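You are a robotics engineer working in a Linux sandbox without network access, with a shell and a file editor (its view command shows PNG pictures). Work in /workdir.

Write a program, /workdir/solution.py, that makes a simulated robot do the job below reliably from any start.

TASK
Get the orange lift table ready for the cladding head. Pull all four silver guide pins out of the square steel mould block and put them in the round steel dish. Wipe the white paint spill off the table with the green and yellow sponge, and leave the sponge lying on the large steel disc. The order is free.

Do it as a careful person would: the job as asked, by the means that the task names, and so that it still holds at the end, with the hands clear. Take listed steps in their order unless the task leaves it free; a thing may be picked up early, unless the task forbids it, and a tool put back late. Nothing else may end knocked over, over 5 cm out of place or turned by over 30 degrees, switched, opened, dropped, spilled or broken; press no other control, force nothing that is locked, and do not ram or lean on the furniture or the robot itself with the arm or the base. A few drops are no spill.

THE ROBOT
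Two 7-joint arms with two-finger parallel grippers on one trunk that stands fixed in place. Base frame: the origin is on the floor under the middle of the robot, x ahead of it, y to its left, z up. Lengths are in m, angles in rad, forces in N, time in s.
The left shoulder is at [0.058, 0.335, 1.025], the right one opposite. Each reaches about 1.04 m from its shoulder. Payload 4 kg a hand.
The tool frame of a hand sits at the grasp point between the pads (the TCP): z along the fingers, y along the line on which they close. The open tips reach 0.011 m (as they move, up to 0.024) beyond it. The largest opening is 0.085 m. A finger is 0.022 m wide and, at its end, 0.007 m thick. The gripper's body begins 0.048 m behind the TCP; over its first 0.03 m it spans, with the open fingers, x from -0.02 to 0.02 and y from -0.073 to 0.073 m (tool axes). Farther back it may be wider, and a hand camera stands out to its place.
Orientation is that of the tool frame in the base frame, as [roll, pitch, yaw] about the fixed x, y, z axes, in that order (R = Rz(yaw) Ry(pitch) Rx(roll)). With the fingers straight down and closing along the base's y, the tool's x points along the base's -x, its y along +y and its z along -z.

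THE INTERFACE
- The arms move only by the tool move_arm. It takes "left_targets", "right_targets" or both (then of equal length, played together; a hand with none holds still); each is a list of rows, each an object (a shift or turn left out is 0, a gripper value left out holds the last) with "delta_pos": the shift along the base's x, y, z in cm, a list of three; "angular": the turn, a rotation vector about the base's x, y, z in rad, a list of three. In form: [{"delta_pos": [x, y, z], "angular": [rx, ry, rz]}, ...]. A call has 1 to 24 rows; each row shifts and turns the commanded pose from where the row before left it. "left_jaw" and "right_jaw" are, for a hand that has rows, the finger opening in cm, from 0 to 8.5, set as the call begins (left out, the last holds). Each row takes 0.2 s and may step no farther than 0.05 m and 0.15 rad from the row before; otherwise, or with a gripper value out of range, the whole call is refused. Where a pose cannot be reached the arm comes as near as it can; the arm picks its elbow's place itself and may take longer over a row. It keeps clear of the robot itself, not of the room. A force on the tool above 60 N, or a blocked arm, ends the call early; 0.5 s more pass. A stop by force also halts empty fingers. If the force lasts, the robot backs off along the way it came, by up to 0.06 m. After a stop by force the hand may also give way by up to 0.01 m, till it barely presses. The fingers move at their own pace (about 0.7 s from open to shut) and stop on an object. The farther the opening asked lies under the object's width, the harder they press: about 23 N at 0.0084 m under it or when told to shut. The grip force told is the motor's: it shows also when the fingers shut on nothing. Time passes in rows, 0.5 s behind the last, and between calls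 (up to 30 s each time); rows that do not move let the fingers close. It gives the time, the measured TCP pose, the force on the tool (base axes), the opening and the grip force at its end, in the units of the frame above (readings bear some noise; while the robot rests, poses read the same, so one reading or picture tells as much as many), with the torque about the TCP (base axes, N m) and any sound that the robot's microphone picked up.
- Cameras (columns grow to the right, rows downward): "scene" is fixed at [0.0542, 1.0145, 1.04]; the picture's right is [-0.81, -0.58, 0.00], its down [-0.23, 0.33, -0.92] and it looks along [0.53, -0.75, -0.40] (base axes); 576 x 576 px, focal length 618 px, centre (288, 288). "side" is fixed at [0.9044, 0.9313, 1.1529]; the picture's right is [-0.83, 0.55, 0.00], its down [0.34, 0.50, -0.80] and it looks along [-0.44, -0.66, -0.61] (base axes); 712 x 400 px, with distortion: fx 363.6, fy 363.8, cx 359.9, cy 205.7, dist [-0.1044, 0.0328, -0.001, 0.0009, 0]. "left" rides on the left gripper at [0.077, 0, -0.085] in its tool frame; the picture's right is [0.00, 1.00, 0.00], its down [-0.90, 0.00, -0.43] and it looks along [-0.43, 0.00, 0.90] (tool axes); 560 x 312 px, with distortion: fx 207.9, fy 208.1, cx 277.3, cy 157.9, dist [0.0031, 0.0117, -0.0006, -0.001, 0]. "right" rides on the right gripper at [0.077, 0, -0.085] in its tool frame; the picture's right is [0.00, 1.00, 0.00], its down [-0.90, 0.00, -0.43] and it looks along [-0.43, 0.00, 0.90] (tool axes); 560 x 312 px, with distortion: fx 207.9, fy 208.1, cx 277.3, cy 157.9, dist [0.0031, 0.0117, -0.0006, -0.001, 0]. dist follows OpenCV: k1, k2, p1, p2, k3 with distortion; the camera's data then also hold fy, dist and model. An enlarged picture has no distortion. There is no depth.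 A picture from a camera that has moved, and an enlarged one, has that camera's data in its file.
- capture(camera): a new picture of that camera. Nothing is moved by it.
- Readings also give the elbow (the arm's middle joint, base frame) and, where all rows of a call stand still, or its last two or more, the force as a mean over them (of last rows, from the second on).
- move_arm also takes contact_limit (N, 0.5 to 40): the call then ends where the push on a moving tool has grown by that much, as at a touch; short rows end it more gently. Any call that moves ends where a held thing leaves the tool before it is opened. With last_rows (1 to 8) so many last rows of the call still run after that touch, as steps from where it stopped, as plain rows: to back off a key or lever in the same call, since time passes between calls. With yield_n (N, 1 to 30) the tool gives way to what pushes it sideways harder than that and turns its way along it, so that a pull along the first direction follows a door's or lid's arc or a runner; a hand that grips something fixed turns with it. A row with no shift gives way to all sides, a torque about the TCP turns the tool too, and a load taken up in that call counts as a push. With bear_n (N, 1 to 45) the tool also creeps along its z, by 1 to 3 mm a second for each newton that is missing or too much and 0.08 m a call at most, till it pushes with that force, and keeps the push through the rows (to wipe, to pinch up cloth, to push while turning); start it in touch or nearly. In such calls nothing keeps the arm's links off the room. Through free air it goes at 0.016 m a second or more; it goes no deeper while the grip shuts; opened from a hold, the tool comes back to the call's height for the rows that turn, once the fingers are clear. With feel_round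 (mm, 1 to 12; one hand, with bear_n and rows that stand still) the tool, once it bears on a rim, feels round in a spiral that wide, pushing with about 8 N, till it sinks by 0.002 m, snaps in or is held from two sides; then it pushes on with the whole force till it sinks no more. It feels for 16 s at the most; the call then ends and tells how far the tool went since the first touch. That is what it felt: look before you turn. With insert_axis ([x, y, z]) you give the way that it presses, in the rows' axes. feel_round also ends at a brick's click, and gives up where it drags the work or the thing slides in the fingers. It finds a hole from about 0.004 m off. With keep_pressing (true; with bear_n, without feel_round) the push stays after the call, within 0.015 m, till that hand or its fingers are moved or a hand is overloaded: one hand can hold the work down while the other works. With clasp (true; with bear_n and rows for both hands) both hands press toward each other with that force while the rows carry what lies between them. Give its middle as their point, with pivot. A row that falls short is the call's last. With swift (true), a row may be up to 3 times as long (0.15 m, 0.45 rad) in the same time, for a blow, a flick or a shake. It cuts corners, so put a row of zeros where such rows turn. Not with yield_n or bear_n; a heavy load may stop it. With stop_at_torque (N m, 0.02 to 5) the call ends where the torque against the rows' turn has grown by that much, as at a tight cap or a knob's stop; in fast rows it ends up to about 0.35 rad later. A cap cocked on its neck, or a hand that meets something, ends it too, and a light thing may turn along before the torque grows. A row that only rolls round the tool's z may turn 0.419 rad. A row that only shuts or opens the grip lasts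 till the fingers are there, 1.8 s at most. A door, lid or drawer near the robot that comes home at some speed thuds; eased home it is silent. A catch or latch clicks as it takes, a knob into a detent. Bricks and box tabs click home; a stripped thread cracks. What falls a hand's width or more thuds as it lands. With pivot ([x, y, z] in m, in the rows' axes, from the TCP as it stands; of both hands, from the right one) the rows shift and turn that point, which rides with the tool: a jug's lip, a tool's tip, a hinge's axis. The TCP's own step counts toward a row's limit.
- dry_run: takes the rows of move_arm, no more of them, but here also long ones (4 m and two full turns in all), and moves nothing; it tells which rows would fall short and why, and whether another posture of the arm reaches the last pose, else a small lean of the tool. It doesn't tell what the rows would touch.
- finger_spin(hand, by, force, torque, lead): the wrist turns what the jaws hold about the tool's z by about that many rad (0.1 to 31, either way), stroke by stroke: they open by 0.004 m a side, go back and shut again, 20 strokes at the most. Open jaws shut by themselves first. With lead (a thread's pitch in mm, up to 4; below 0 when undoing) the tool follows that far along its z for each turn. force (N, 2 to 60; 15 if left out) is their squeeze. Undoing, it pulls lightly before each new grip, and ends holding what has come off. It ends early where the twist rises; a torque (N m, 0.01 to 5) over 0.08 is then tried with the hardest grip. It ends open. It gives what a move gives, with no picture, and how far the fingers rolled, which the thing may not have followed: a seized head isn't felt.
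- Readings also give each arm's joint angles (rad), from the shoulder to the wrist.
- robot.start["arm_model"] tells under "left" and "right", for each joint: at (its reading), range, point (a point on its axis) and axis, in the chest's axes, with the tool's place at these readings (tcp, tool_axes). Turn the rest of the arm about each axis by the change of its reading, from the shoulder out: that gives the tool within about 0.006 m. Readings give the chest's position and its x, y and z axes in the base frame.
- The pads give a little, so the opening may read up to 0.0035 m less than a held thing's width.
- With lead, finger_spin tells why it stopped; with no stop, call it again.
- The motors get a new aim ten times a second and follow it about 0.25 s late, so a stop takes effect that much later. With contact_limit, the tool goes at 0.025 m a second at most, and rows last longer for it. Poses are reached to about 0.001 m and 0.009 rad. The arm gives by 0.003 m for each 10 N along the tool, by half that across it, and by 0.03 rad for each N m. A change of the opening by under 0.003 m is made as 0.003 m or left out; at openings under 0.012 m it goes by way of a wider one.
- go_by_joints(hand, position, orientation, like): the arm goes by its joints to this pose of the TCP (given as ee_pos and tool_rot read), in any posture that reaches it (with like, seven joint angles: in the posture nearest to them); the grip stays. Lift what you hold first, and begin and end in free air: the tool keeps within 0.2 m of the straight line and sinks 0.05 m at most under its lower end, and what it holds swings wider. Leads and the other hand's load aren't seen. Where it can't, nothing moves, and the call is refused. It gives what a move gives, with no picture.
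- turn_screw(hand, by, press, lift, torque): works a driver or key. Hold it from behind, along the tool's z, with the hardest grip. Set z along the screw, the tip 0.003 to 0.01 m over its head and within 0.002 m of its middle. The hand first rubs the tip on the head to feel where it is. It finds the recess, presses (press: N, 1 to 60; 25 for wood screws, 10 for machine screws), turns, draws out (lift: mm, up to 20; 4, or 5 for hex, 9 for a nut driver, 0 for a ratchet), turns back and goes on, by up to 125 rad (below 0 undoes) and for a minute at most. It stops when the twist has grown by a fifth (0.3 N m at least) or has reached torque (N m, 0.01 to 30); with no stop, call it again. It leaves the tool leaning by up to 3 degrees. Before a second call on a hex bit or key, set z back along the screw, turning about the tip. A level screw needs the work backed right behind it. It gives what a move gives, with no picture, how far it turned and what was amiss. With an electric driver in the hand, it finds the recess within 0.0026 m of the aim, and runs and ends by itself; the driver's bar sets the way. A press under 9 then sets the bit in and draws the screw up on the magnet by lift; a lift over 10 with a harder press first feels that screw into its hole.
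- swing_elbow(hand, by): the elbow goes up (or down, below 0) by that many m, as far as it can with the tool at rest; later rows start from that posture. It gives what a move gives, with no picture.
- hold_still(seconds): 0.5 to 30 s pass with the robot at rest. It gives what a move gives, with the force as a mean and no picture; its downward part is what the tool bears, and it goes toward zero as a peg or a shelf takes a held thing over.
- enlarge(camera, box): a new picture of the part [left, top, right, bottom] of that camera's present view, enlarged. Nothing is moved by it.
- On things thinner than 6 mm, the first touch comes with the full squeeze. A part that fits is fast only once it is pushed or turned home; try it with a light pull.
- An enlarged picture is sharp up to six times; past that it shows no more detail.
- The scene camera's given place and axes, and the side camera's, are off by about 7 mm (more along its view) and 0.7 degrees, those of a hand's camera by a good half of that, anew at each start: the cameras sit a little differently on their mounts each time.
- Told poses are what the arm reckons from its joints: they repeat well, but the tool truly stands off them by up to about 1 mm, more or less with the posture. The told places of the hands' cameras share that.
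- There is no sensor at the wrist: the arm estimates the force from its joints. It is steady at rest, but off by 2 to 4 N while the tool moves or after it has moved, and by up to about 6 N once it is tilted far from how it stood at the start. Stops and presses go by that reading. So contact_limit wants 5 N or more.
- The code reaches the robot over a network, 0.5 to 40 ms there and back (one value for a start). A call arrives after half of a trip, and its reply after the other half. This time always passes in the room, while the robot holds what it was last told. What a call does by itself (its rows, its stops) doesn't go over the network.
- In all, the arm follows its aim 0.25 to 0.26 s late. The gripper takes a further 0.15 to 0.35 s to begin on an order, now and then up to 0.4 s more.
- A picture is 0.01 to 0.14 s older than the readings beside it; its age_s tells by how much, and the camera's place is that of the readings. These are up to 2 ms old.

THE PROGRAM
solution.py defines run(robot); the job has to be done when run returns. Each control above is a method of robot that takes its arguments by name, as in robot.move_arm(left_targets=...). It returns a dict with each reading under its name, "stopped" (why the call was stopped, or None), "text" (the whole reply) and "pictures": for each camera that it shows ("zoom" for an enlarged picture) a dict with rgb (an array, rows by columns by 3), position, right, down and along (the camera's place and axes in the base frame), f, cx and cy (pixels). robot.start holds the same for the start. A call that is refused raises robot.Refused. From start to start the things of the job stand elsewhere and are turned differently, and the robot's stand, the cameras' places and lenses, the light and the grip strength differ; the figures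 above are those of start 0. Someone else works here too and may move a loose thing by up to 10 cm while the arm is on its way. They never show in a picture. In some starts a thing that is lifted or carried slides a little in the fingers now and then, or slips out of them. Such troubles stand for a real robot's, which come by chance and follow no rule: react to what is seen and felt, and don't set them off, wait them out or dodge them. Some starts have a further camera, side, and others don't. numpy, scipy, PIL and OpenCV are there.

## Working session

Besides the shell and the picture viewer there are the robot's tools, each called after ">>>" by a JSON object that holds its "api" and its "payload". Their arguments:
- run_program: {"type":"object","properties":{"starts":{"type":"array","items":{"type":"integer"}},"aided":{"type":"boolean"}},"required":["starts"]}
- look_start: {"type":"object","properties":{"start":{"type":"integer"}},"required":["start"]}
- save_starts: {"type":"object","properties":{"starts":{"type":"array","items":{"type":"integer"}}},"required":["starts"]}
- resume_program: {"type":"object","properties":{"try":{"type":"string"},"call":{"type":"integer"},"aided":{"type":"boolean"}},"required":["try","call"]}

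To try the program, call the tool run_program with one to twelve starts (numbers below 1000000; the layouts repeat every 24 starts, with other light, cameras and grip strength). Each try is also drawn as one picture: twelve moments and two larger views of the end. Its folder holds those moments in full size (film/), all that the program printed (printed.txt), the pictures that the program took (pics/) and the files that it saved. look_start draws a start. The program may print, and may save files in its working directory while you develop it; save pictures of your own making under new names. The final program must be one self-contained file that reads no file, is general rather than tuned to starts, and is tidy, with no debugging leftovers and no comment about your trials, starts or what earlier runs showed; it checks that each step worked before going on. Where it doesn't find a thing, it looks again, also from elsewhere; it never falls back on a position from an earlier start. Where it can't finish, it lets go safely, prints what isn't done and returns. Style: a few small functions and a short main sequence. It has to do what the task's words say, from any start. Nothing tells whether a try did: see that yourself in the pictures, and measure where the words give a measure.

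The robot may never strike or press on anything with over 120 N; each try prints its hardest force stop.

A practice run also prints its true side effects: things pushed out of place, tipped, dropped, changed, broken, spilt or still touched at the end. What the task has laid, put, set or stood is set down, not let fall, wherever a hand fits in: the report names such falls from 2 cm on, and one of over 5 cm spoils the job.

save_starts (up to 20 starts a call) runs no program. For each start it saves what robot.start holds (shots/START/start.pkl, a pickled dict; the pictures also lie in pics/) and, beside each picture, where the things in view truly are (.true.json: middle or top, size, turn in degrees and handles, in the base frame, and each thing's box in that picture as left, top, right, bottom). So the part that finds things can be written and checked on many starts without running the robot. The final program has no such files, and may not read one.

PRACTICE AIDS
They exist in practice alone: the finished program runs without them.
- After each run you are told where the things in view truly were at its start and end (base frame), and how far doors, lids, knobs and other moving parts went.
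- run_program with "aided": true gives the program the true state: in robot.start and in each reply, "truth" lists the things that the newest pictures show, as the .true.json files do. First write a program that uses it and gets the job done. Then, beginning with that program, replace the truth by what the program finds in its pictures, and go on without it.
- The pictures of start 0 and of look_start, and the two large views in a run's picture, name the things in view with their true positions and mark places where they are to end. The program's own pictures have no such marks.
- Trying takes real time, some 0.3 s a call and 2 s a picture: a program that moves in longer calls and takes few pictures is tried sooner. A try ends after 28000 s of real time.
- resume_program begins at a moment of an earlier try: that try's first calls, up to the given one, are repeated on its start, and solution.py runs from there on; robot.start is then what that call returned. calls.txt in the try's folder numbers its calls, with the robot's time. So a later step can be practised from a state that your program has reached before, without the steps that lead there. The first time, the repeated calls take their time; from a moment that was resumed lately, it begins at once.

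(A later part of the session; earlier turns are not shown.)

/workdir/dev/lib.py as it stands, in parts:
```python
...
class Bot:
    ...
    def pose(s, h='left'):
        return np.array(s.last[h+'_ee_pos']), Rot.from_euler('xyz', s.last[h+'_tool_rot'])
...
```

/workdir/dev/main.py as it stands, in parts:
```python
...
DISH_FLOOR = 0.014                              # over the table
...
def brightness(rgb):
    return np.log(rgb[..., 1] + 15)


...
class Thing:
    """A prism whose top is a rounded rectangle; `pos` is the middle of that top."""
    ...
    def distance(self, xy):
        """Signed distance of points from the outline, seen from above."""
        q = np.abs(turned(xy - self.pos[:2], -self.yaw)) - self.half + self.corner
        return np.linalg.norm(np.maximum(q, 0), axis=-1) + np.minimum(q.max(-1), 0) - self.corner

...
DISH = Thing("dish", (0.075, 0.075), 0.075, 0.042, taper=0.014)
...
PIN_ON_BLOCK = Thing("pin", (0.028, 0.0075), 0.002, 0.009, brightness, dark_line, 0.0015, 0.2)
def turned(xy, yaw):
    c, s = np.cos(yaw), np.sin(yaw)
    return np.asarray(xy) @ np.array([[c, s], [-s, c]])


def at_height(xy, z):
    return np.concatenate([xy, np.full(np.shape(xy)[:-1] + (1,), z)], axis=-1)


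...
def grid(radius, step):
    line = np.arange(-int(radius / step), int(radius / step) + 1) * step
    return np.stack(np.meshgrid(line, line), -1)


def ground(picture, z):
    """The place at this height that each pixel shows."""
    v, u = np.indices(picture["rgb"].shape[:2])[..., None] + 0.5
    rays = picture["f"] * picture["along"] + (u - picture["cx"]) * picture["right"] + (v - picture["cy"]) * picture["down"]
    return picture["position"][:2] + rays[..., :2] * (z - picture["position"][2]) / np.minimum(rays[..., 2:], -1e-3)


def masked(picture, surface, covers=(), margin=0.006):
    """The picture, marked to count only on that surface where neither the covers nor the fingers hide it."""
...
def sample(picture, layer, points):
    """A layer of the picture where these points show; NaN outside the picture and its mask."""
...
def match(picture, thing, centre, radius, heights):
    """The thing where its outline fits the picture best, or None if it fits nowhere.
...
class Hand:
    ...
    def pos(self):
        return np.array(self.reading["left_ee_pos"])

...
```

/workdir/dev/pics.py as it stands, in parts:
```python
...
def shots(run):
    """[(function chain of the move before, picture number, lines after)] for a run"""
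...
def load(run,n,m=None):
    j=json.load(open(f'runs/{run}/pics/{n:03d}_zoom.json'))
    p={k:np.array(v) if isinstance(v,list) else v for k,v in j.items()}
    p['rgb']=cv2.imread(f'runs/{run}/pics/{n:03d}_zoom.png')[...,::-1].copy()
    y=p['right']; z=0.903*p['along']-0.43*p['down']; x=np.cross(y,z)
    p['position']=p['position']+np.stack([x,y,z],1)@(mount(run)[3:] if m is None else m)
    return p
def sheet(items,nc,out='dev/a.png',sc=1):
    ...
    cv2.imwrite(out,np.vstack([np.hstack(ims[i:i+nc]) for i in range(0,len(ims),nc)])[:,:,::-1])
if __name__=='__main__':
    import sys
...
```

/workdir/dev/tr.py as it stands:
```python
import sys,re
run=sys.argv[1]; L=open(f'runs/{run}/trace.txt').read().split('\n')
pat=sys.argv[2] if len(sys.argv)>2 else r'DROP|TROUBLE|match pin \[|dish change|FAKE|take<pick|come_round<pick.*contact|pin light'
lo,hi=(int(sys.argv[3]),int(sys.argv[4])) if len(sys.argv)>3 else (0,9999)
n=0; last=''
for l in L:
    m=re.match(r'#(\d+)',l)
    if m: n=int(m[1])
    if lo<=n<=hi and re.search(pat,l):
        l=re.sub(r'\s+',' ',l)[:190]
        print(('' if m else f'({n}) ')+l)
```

View /workdir/dev/a.png

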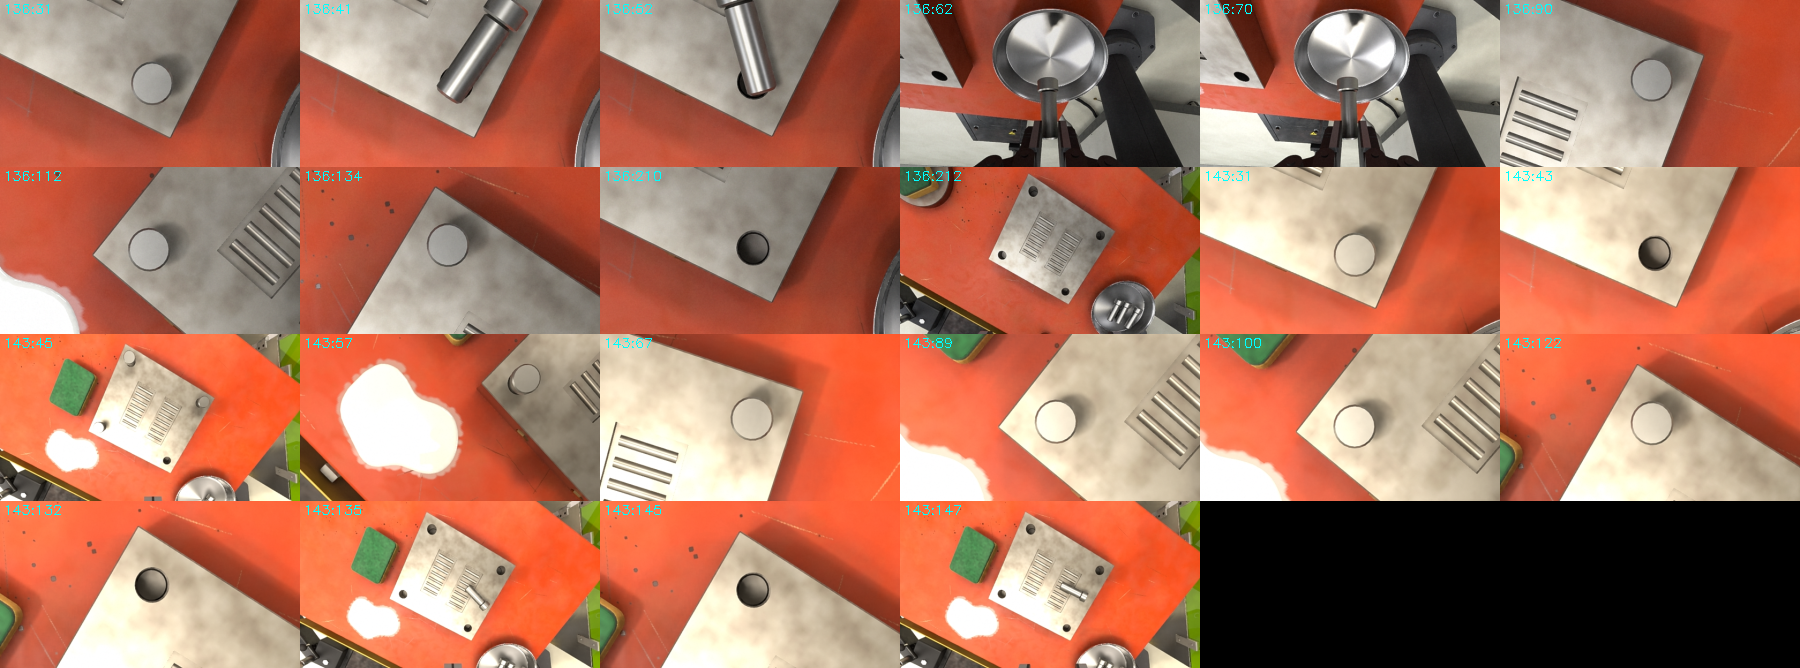

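```bash
cd /workdir && python dev/tr.py 014_start136 'match|dish change|TROUBLE|pin light|paint' 150 200 | cut -c1-150; python - <<'E'
import sys; sys.path.insert(0,'dev')
from pics import *
it=[]
r='014_start136'
for fn,n,after in shots(r):
    if 210<n<235:
        a=load(r,n)['rgb']; print(r,n,fn,after[-1:] )
        it.append((f'{r[-3:]}:{n}',a))
sheet(it,3)
E
```

```text
#162 338.9 travel<look<paint_left 12 [0.5344, 0.4026, 0.8421] [-3.141, -0.07, 0.133] F [-1.2, 0.1, -0.3] w 0.041 5.7 
(163) paint [9, 4]
(165) match disc [0.8357 0.4441 0.5352 0. ] 0.828 0.81
(172) match sponge [0.8354 0.4446 0.5804 0.14 ] 0.974 0.867
(172) match sponge [0.8355 0.4445 0.5672 0.1371] 0.906 0.858
(174) match disc [0.8344 0.4439 0.5352 0. ] 0.886 0.858
(176) match pin 1 [0.5384 0.2006 0.5912 0. ] 0.143 0.135
(176) pin light -0.939
(178) match mould block [0.6401 0.2098 0.5632 0.8364] 0.935 0.91
(178) match pin [0.6376 0.25 0.5722 0.8367] 0.082 0.082
(180) match dish [0.4576 0.0732 0.5552 0. ] 0.887 0.856
(180) match disc [0.834 0.4416 0.5352 0. ] 0.903 0.887
(180) match sponge [0.8311 0.4386 0.5797 0.1383] 0.947 0.865
(180) match sponge [0.8347 0.4424 0.5672 0.137 ] 0.935 0.875
(182) match pin [0.4296 0.2878 0.5222 0.7834] 0.145 0.121
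(184) match pin [0.8006 0.5714 0.5222 0.8214] 0.004 0.005
(186) match pin [0.3952 0.2777 0.5222 2.8774] 0.454 0.434
(188) match pin [0.6234 0.5416 0.5222 1.4387] 0.141 0.134
(190) match dish [0.4575 0.0725 0.5552 0. ] 0.916 0.909
(192) dish change 0.046
#193 384.8 travel<look<paint_left 10 [0.5337, 0.4017, 0.8424] [3.14, -0.061, 0.143] F [-0.2, -0.2, 1.5] w 0.075 0.1 
(194) paint [31]
(196) match sponge [0.8353 0.4444 0.5806 0.139 ] 0.975 0.855
(196) match sponge [0.8355 0.4444 0.5672 0.1396] 0.904 0.856
(198) match disc [0.8348 0.4438 0.5352 0. ] 0.88 0.86
014_start136 212 travel<look<look_over_block ['match pin [0.6376 0.25   0.5722 0.8367] 0.082 0.082']
014_start136 214 travel<look<overviews ['match sponge [0.8347 0.4424 0.5672 0.137 ] 0.935 0.875']
014_start136 217 travel<look<overviews ['match pin [0.4296 0.2878 0.5222 0.7834] 0.145 0.121']
014_start136 219 travel<look<overviews ['match pin [0.8006 0.5714 0.5222 0.8214] 0.004 0.005']
014_start136 221 travel<look<overviews ['match pin [0.3952 0.2777 0.5222 2.8774] 0.454 0.434']
014_start136 223 travel<look<overviews ['match pin [0.6234 0.5416 0.5222 1.4387] 0.141 0.134']
014_start136 225 travel<look<find ['match dish [0.4575 0.0725 0.5552 0.    ] 0.916 0.909']
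014_start136 227 travel<look<see_into_dish ['dish change 0.046']
014_start136 229 travel<look<paint_left ['paint [31]']
014_start136 232 travel<look<find ['match sponge [0.8355 0.4444 0.5672 0.1396] 0.904 0.856']
014_start136 234 travel<look<find ['']
```

View /workdir/dev/a.png

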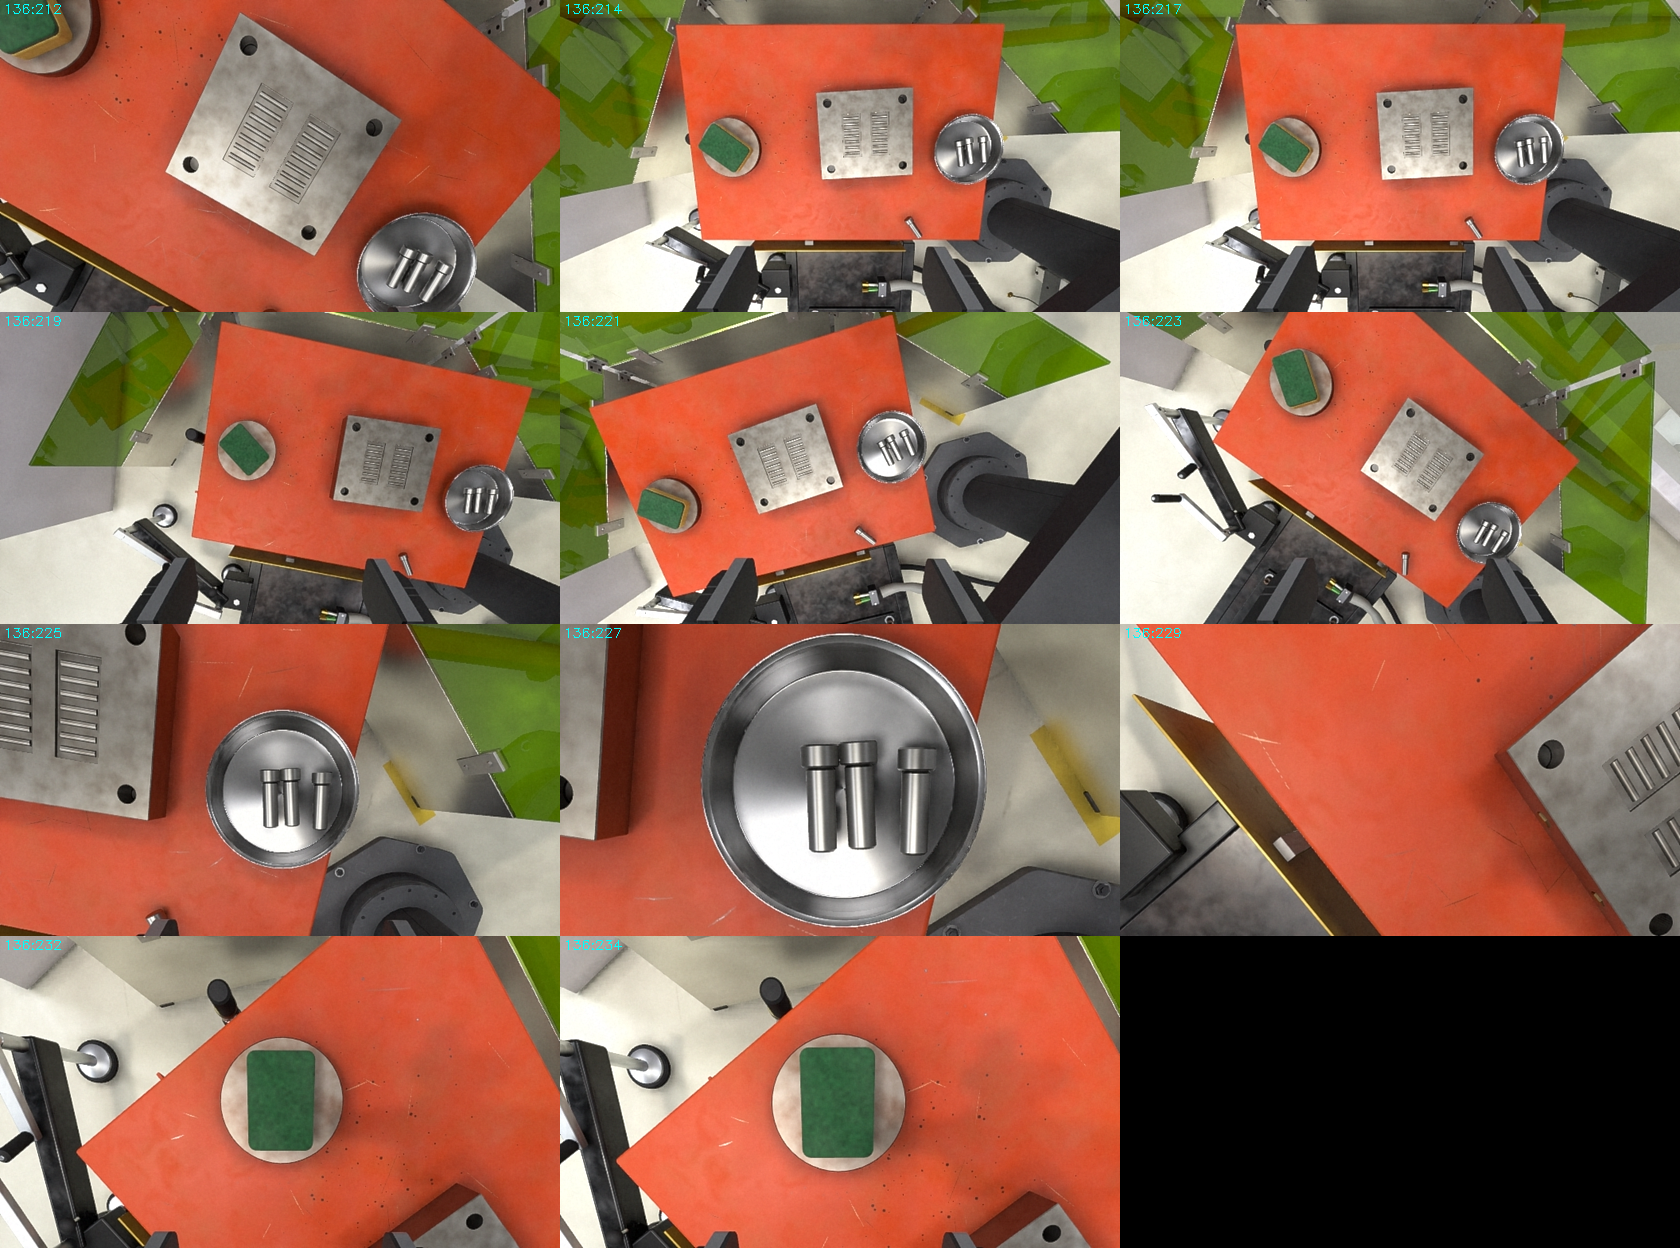

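```bash
cd /workdir && cat > dev/h1.py <<'E'
import sys,glob,re; sys.path.insert(0,'dev')
from pics import *
import builtins; builtins.TRACE=lambda *a:None
from main import *
rows=[]
for run in sorted(glob.glob('runs/01[234]_*')):
    r=run.split('/')[-1]
    try: S=shots(r)
    except Exception as e: continue
    for fn,n,after in S:
        if 'see_head' in fn and after:
            m=re.search(r'\[([^\]]*)\] (\S+)',after[0]); pose=np.array(m[1].split(),float); c=float(m[2])
            p=load(r,n)
            xy=grid(0.007,0.001).reshape(-1,2); xy=xy[np.linalg.norm(xy,axis=1)<0.0075]
            L=sample(p,cv2.GaussianBlur(brightness(p['rgb'].astype('f4')),(0,0),1.5),at_height(pose[:2]+xy,pose[2]))
            rows.append((c,np.std(L),r,n,after[-1]))
rows.sort()
for x in rows:
    if x[0]<0.3 or x[1]>0.025: print(f'{x[0]:.3f} {x[1]:.3f}',*x[2:4],x[4][-16:])
print(len(rows), np.percentile([x[1] for x in rows if x[0]>0.26],[0,50,90,100]))
E
python dev/h1.py
```

```text
0.116 0.455 014_start136 41 pin light -0.027
0.128 0.412 014_start143 145 pin light -0.496
0.128 0.524 014_start143 43 pin light -1.136
0.133 0.491 014_start143 132 pin light -0.723
0.143 0.490 014_start136 210 pin light -0.939
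0.238 0.029 014_start141 31 pin light 0.073
0.238 0.457 014_start136 52 pin light 0.294
0.252 0.029 014_start141 55 pin light 0.003
0.257 0.032 013_start124 31 pin light 0.078
0.279 0.033 014_start141 101 pin light 0.045
0.280 0.033 013_start120 31 pin light 0.075
0.283 0.032 013_start124 79 pin light 0.008
0.292 0.029 013_start120 55 pin light 0.007
0.294 0.031 014_start137 31 pin light 0.077
0.295 0.030 013_start129 31 pin light 0.09
0.308 0.034 013_start122 31 pin light 0.063
0.310 0.032 014_start138 31 pin light 0.076
0.312 0.031 013_start124 101 pin light 0.04
0.314 0.029 014_start141 78 pin light 0.063
0.314 0.030 014_start137 55 pin light 0.004
0.314 0.038 014_start139 31 pin light 0.083
0.320 0.027 013_start120 101 pin light 0.037
0.325 0.034 014_start133 31 pin light 0.068
0.326 0.035 013_start130 31 pin light 0.068
0.326 0.036 013_start129 55 pin light 0.003
0.332 0.034 014_start138 55 pin light 0.006
0.333 0.040 013_start123 31 pin light 0.082
0.334 0.033 014_start132 31 pin light 0.062
0.334 0.033 013_start127 31 pin light 0.073
0.335 0.037 014_start135 31 pin light 0.081
0.338 0.035 014_start134 31 pin light 0.049
0.339 0.030 013_start125 31 pin light 0.073
0.340 0.035 014_start139 102 pin light 0.038
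0.341 0.033 014_start137 101 pin light 0.046
0.344 0.027 013_start127 55 pin light 0.013
0.347 0.031 013_start122 55 pin light 0.01
0.348 0.032 014_start140 31 pin light 0.059
0.349 0.034 014_start136 31 pin light 0.091
0.350 0.030 013_start125 55 pin light 0.021
0.350 0.033 013_start129 101 pin light 0.034
0.352 0.040 014_start135 55 pin light 0.01
0.353 0.030 014_start142 31 pin light 0.107
0.354 0.033 013_start127 101 pin light 0.043
0.355 0.034 013_start126 30 pin light 0.067
0.356 0.031 013_start122 101 pin light 0.043
0.358 0.032 013_start130 112 pin light 0.033
0.359 0.038 014_start143 31 pin light 0.061
0.360 0.030 013_start121 31 pin light 0.095
0.361 0.027 014_start133 100 pin light 0.027
0.362 0.029 014_start140 112 pin light 0.029
0.362 0.031 013_start124 55 pin light 0.061
0.362 0.034 013_start131 31 pin light 0.064
0.363 0.028 014_start142 55 pin light 0.017
0.364 0.025 014_start143 67 pin light 0.009
0.365 0.039 013_start123 54 pin light 0.009
0.366 0.029 014_start138 101 pin light 0.036
0.371 0.032 014_start132 54 pin light 0.008
0.371 0.035 013_start121 55 pin light 0.024
0.372 0.029 013_start126 54 pin light 0.006
0.372 0.035 014_start136 90 pin light 0.026
0.373 0.033 013_start128 31 pin light 0.062
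0.374 0.030 014_start132 100 pin light 0.059
0.374 0.031 014_start140 122 pin light 0.032
0.378 0.036 013_start121 100 pin light 0.068
0.380 0.032 014_start134 101 pin light 0.029
0.383 0.031 014_start134 55 pin light 0.0
0.384 0.035 013_start120 79 pin light 0.057
0.386 0.033 014_start140 89 pin light 0.005
0.390 0.033 014_start135 101 pin light 0.037
0.394 0.029 013_start131 55 pin light 0.01
0.398 0.031 014_start137 78 pin light 0.056
0.398 0.035 014_start143 122 pin light 0.042
0.400 0.030 014_start136 134 pin light 0.029
0.400 0.031 013_start123 100 pin light 0.063
0.400 0.032 013_start126 100 pin light 0.045
0.401 0.031 014_start142 101 pin light 0.056
0.402 0.031 014_start139 78 pin light 0.052
0.405 0.033 013_start125 101 pin light 0.05
0.408 0.031 013_start122 79 pin light 0.059
0.411 0.033 013_start129 78 pin light 0.06
0.416 0.036 013_start130 90 pin light 0.057
0.419 0.028 013_start128 100 pin light 0.04
0.423 0.030 014_start133 54 pin light 0.054
0.423 0.032 013_start128 78 pin light -0.004
0.423 0.036 013_start130 79 pin light 0.062
0.425 0.031 014_start138 78 pin light 0.06
0.430 0.036 013_start127 78 pin light 0.057
0.432 0.032 014_start132 78 pin light 0.055
0.434 0.027 014_start134 78 pin light 0.048
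0.436 0.032 014_start140 55 pin light 0.049
0.439 0.026 014_start143 89 pin light 0.05
0.444 0.035 014_start140 66 pin light 0.049
0.445 0.035 013_start123 78 pin light 0.067
0.448 0.032 013_start131 101 pin light 0.056
0.452 0.032 014_start135 79 pin light 0.072
0.456 0.032 014_start143 100 pin light 0.057
0.457 0.032 013_start125 79 pin light 0.065
0.458 0.031 014_start142 78 pin light 0.074
0.458 0.033 014_start136 112 pin light 0.065
0.458 0.033 013_start126 78 pin light 0.045
0.459 0.028 013_start128 54 pin light 0.063
0.482 0.033 013_start121 78 pin light 0.069
0.499 0.033 013_start131 78 pin light 0.058
106 [0.02044288 0.03196173 0.03588473 0.03985551]
```

```bash
cd /workdir && python - <<'E'
import sys,glob; sys.path.insert(0,'dev')
from pics import *
it=[]
for run in sorted(glob.glob('runs/01[34]_*')):
    r=run.split('/')[-1]
    S=[s for s in shots(r) if 'see_into_dish' in s[0]]
    n=S[-1][1]; it.append((f'{r[-3:]}:{n}',load(r,n)['rgb'][:,124:436]))
sheet(it,8,sc=0.7)
E
```

```text
(no output)
```

View /workdir/dev/a.png

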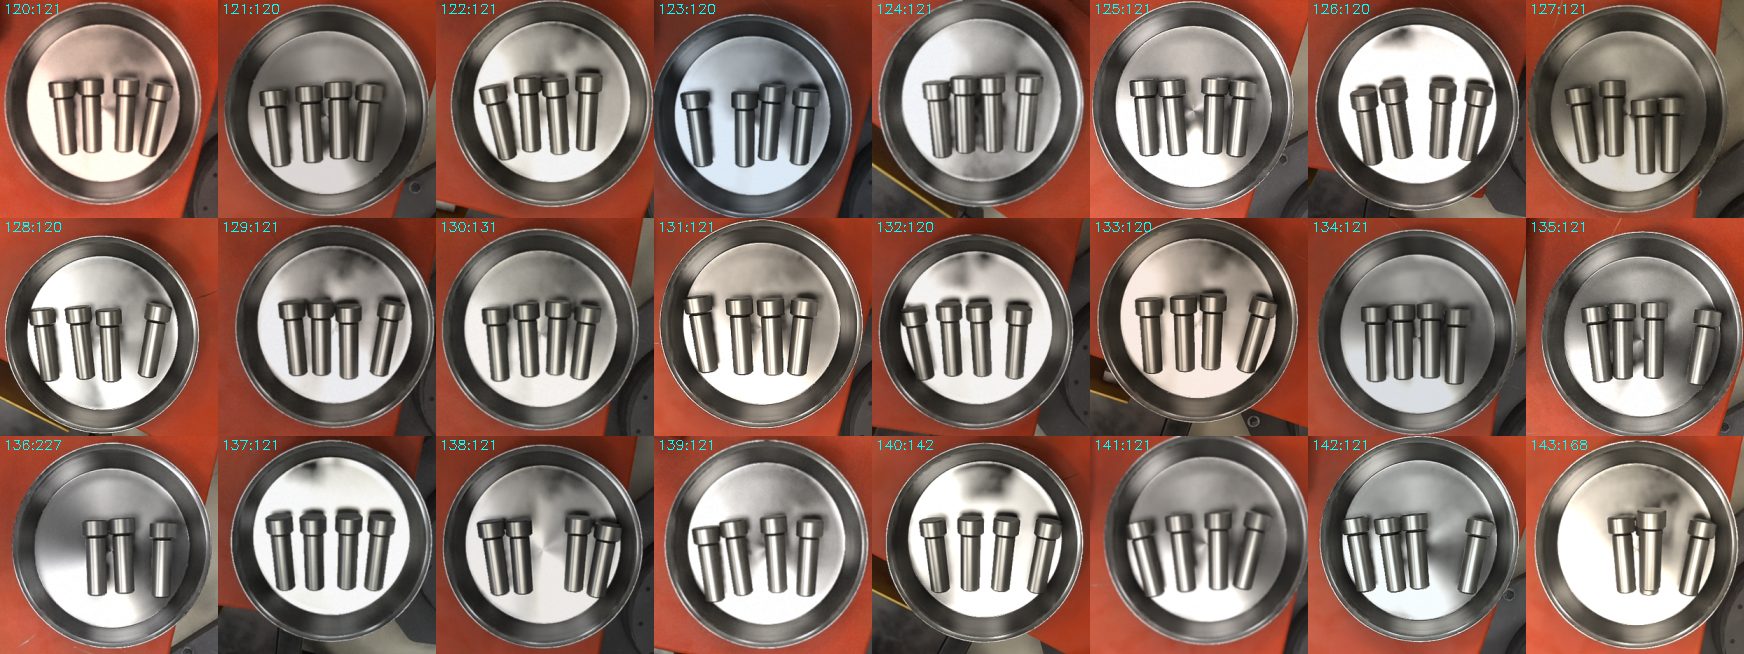

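```bash
cd /workdir && cat > dev/h2.py <<'E'
import sys,glob,re,pickle,os; sys.path.insert(0,'dev')
from pics import *
import builtins; builtins.TRACE=lambda *a:None
from main import *
def data():
    D=[]
    for run in sorted(glob.glob('runs/01[34]_*')):
        r=run.split('/')[-1]; S=shots(r); k=0
        for i,(fn,n,after) in enumerate(S):
            if 'see_into_dish' in fn:
                m=re.search(r'\[([^\]]*)\]',S[i-1][2][-1]); pose=np.array(m[1].split(),float)
                true=k if not (r.endswith('136') and k==4) else 3
                D.append((r,n,load(r,n),replace(DISH,pos=pose[:3]),true)); k+=1
    return D
def count(p,dish,kind,N=5):
    z=dish.pos[2]-DISH.height+DISH_FLOOR+0.009
    out=[]; pic=masked(p,replace(dish,pos=np.array([*dish.pos[:2],z])),[],0.014)
    for _ in range(N):
        f=match(pic,kind,dish.pos,0.055,[z])
        if not f: break
        out.append(f)
        pic={**pic,'mask':pic['mask']&(f.distance(ground(pic,z))>MARGIN)}
    return out
def job(a):
    r,n,p,dish,true=a
    return [round(f.contrast,2) for f in count(p,dish,KIND,true+1)]
if __name__=='__main__':
    from multiprocessing import Pool
    D=data()
    def ridge(d): return -d*np.exp(-d*d/2)
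    for name,KIND,MARGIN in [
        ('outline',replace(PIN_ON_BLOCK,least=0.01),0.001),
        ('ridge',Thing('pin',(0.02,0.003),0.001,0.009,brightness,edge,0.0015,0.01),0.006),
        ]:
        with Pool(8) as P: R=P.map(job,D)
        t=[min(c[:d[4]]) if len(c)>=d[4] else 0 for c,d in zip(R,D) if d[4]]; f=[c[d[4]] if len(c)>d[4] else 0 for c,d in zip(R,D)]
        print(name,'true',np.sort(t)[:12],'false',np.sort(f)[::-1][:12])
E
nproc; time python dev/h2.py
```

```text
2
outline true [0.19 0.32 0.34 0.36 0.37 0.37 0.37 0.37 0.38 0.38 0.38 0.38] false [0.72 0.7  0.7  0.69 0.69 0.67 0.66 0.66 0.65 0.64 0.64 0.63]
ridge true [0.44 0.49 0.51 0.52 0.56 0.56 0.58 0.58 0.58 0.61 0.63 0.64] false [0.78 0.75 0.74 0.71 0.69 0.69 0.68 0.67 0.66 0.65 0.65 0.64]
real	1m11.429s
user	2m14.614s
sys	0m5.405s
```

```bash
cd /workdir && cat > dev/h3.py <<'E'
import sys; sys.path.insert(0,'dev')
from h2 import *
def count(p,dish,a,b,N,L=31):
    z=dish.pos[2]-DISH.height+DISH_FLOOR+0.009
    layer=cv2.GaussianBlur(brightness(p['rgb'].astype('f4')),(0,0),1)
    xy=grid(0.075,0.001); sc=[];pl=[];yw=[]
    for yaw in np.arange(0,np.pi,0.08):
        places=dish.pos[:2]+turned(xy,yaw)
        v=cv2.blur(np.nan_to_num(sample(p,layer,at_height(places,z))),(L,1))
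        s=np.min([np.roll(v,k*i,0)-np.roll(v,k*j,0) for k in (1,-1) for i,j in ((0,a),(a,b))],0)
        ok=(np.linalg.norm(xy,axis=-1)<0.056)&(s>0)
        sc.append(s[ok]);pl.append(places[ok]);yw.append(np.full(ok.sum(),yaw))
    sc,pl,yw=map(np.concatenate,(sc,pl,yw)); out=[]
    for _ in range(N):
        k=sc.argmax(); out.append(round(float(sc[k]),2))
        d=np.abs(turned(pl-pl[k],-yw[k])); sc=np.where((d[:,0]<0.045)&(d[:,1]<0.011),0,sc)
    return out
D=data()
for a,b in (3,6),(3,7),(4,7),(2,6):
    R=[count(d[2],d[3],a,b,d[4]+1) for d in D]
    t=sorted([(c[d[4]-1],d[0][-3:],d[1]) for c,d in zip(R,D) if d[4]]); f=sorted([(c[d[4]],d[0][-3:],d[1]) for c,d in zip(R,D)])[::-1]
    print(a,b,'true',t[:7],'\n   false',f[:7])
E
time python dev/h3.py
```

```text
3 6 true [(0.13, '143', 168), (0.14, '124', 53), (0.17, '124', 99), (0.18, '124', 77), (0.19, '124', 121), (0.22, '140', 110), (0.25, '140', 87)] 
   false [(0.39, '129', 121), (0.38, '130', 131), (0.37, '122', 121), (0.35, '123', 98), (0.34, '137', 121), (0.34, '132', 120), (0.34, '123', 120)]
3 7 true [(0.13, '143', 168), (0.16, '124', 53), (0.17, '124', 99), (0.18, '124', 77), (0.19, '124', 121), (0.2, '125', 121), (0.2, '141', 99)] 
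   false [(0.32, '137', 121), (0.3, '122', 121), (0.29, '133', 120), (0.29, '130', 131), (0.28, '133', 98), (0.28, '123', 120), (0.27, '129', 121)]
4 7 true [(0.16, '124', 53), (0.19, '143', 120), (0.2, '123', 76), (0.2, '134', 53), (0.2, '139', 53), (0.2, '143', 64), (0.21, '120', 53)] 
   false [(0.35, '137', 121), (0.31, '121', 120), (0.29, '142', 121), (0.28, '141', 121), (0.28, '137', 99), (0.28, '130', 131), (0.28, '127', 121)]
2 6 true [(0.11, '124', 53), (0.12, '124', 77), (0.12, '124', 121), (0.14, '124', 99), (0.14, '143', 168), (0.18, '140', 87), (0.19, '143', 87)] 
   false [(0.26, '133', 120), (0.25, '130', 131), (0.25, '122', 121), (0.24, '126', 120), (0.23, '126', 98), (0.23, '123', 98), (0.22, '138', 121)]
real	0m28.146s
user	0m28.201s
sys	0m0.136s
```

```bash
cd /workdir && sed -i 's/d\[:,1\]<0.011/d[:,1]<0.0155/' dev/h3.py && python dev/h3.py
```

```text
3 6 true [(0.1, '143', 168), (0.14, '124', 53), (0.14, '124', 77), (0.14, '124', 99), (0.19, '124', 121), (0.22, '140', 110), (0.25, '132', 120)] 
   false [(0.27, '137', 121), (0.25, '132', 120), (0.24, '132', 98), (0.23, '131', 121), (0.22, '140', 110), (0.21, '138', 53), (0.2, '140', 142)]
3 7 true [(0.11, '143', 168), (0.15, '124', 77), (0.16, '124', 53), (0.16, '124', 99), (0.17, '132', 98), (0.19, '124', 121), (0.2, '125', 121)] 
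   false [(0.27, '137', 121), (0.26, '137', 99), (0.25, '131', 121), (0.25, '126', 52), (0.24, '138', 121), (0.24, '138', 99), (0.24, '137', 53)]
4 7 true [(0.16, '124', 53), (0.17, '124', 99), (0.19, '124', 121), (0.19, '143', 120), (0.2, '123', 76), (0.2, '134', 53), (0.2, '139', 53)] 
   false [(0.35, '137', 121), (0.28, '137', 99), (0.27, '137', 76), (0.26, '131', 121), (0.25, '138', 53), (0.25, '132', 120), (0.25, '132', 98)]
2 6 true [(0.09, '143', 120), (0.09, '143', 168), (0.11, '124', 53), (0.12, '124', 77), (0.12, '124', 121), (0.13, '138', 121), (0.14, '124', 99)] 
   false [(0.23, '126', 98), (0.22, '137', 121), (0.22, '122', 121), (0.2, '140', 110), (0.19, '140', 53), (0.19, '132', 120), (0.18, '123', 98)]
```

```bash
cd /workdir && cat > dev/h4.py <<'E'
import sys; sys.path.insert(0,'dev')
from h2 import *
D=data()
def E(p,dish,s1,s2,thr,R):
    z=dish.pos[2]-DISH.height+DISH_FLOOR+0.009
    xy=grid(0.07,0.0005)
    v=np.nan_to_num(sample(p,brightness(p['rgb'].astype('f4')),at_height(dish.pos[:2]+xy,z)),nan=5)
    hp=cv2.GaussianBlur(v,(0,0),s2)-cv2.GaussianBlur(v,(0,0),s1)
    return np.mean(hp[np.linalg.norm(xy,axis=-1)<R]>thr)
for s1,s2,thr,R in (2,5,0.08,0.048),(2,5,0.05,0.048),(1.5,4,0.06,0.048),(2,8,0.12,0.048),(2,5,0.08,0.052):
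    e=np.array([E(d[2],d[3],s1,s2,thr,R) for d in D]); k=np.array([d[4] for d in D])
    print(s1,s2,thr,R,[(round(e[k==i].min(),3),round(e[k==i].max(),3)) for i in range(5)])
    inc=sorted((round(float(e[i+1]-e[i]),3),D[i+1][0][-3:],int(k[i+1]),int(k[i])) for i in range(len(D)-1) if D[i][0]==D[i+1][0])
    print('   ',inc[:7])
E
python dev/h4.py | sed 's/np.float64//g'
```

```text
2 5 0.08 0.048 [((0.0), (0.021)), ((0.063), (0.093)), ((0.124), (0.172)), ((0.169), (0.248)), ((0.185), (0.3))]
    [(-0.011, '142', 4, 3), (0.002, '136', 3, 3), (0.011, '143', 4, 3), (0.012, '138', 4, 3), (0.015, '135', 4, 3), (0.016, '128', 4, 3), (0.023, '143', 3, 2)]
2 5 0.05 0.048 [((0.0), (0.034)), ((0.068), (0.116)), ((0.149), (0.203)), ((0.196), (0.272)), ((0.212), (0.326))]
    [(-0.017, '142', 4, 3), (0.003, '136', 3, 3), (0.012, '135', 4, 3), (0.015, '138', 4, 3), (0.016, '143', 4, 3), (0.019, '128', 4, 3), (0.026, '143', 3, 2)]
1.5 4 0.06 0.048 [((0.0), (0.023)), ((0.062), (0.092)), ((0.127), (0.171)), ((0.175), (0.244)), ((0.19), (0.294))]
    [(-0.01, '142', 4, 3), (0.002, '136', 3, 3), (0.012, '135', 4, 3), (0.015, '143', 4, 3), (0.018, '138', 4, 3), (0.023, '128', 4, 3), (0.026, '143', 3, 2)]
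2 8 0.12 0.048 [((0.0), (0.029)), ((0.068), (0.109)), ((0.15), (0.195)), ((0.19), (0.268)), ((0.202), (0.326))]
    [(-0.015, '142', 4, 3), (0.006, '136', 3, 3), (0.01, '138', 4, 3), (0.012, '143', 4, 3), (0.018, '135', 4, 3), (0.023, '143', 3, 2), (0.026, '128', 4, 3)]
2 5 0.08 0.052 [((0.0), (0.018)), ((0.057), (0.08)), ((0.114), (0.148)), ((0.151), (0.214)), ((0.168), (0.278))]
    [(0.003, '136', 3, 3), (0.004, '142', 4, 3), (0.013, '143', 4, 3), (0.016, '138', 4, 3), (0.02, '135', 4, 3), (0.025, '128', 4, 3), (0.027, '143', 3, 2)]
```

```bash
cd /workdir && cat > dev/h5.py <<'E'
import sys; sys.path.insert(0,'dev')
from h2 import *
D=data()
def lines(p,dish):
    z=dish.pos[2]-DISH.height+DISH_FLOOR+0.009
    xy=grid(0.065,0.0005)
    v=np.nan_to_num(sample(p,brightness(p['rgb'].astype('f4')),at_height(dish.pos[:2]+xy,z)),nan=5)
    return (cv2.GaussianBlur(v,(0,0),5)-cv2.GaussianBlur(v,(0,0),2))*(np.linalg.norm(xy,axis=-1)<0.058)
def new(a,b,thr,k): return float(np.sum(b-cv2.dilate(a,np.ones((k,k)))>thr)*0.25)
Ls=[lines(d[2],d[3]) for d in D]
# pseudo-null: the picture just before (other zoom, slightly other pose)
Ln=[]
for d in D:
    S=shots(d[0]); i=[s[1] for s in S].index(d[1]); Ln.append(lines(load(d[0],S[i-1][1]),d[3]))
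for thr,k in (0.08,5),(0.08,7),(0.06,7),(0.1,5),(0.06,9):
    inc=sorted((new(Ls[i],Ls[i+1],thr,k),D[i+1][0][-3:],D[i+1][4],D[i][4]) for i in range(len(D)-1) if D[i][0]==D[i+1][0])
    print(thr,k,inc[:7],'\n    null',sorted([new(a,b,thr,k) for a,b in zip(Ln,Ls)])[::-1][:5])
E
python dev/h5.py
```

```text
0.08 5 [(23.75, '136', 3, 3), (117.0, '143', 4, 3), (360.0, '136', 1, 0), (361.5, '127', 2, 1), (396.0, '135', 2, 1), (429.25, '121', 2, 1), (431.75, '134', 2, 1)] 
    null [408.25, 292.25, 251.25, 246.0, 209.5]
0.08 7 [(4.75, '136', 3, 3), (93.75, '143', 4, 3), (346.75, '136', 1, 0), (351.25, '127', 2, 1), (387.75, '135', 2, 1), (404.5, '134', 4, 3), (424.25, '121', 2, 1)] 
    null [310.0, 241.75, 221.5, 213.25, 164.75]
0.06 7 [(8.5, '136', 3, 3), (146.75, '143', 4, 3), (448.75, '127', 2, 1), (458.5, '136', 1, 0), (486.5, '135', 2, 1), (502.5, '121', 2, 1), (515.0, '121', 3, 2)] 
    null [377.25, 358.0, 312.0, 296.0, 259.5]
0.1 5 [(8.75, '136', 3, 3), (86.5, '143', 4, 3), (252.75, '127', 2, 1), (279.0, '136', 1, 0), (319.0, '135', 2, 1), (325.0, '121', 2, 1), (361.75, '134', 2, 1)] 
    null [337.25, 199.5, 187.0, 183.0, 149.75]
0.06 9 [(7.25, '136', 3, 3), (122.75, '143', 4, 3), (376.0, '134', 4, 3), (432.5, '124', 3, 2), (442.25, '127', 2, 1), (442.75, '136', 1, 0), (476.75, '135', 2, 1)] 
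    null [315.5, 293.75, 277.0, 261.0, 225.0]
```

```bash
cd /workdir && python - <<'E'
import sys,glob; sys.path.insert(0,'dev')
from pics import *
it=[]
r='014_start143'
for fn,n,after in shots(r):
    if 'paint_left' in fn: it.append((f'{r[-3:]}:{n} {after}',load(r,n)['rgb']))
sheet(it,3)
E
```

```text
(no output)
```

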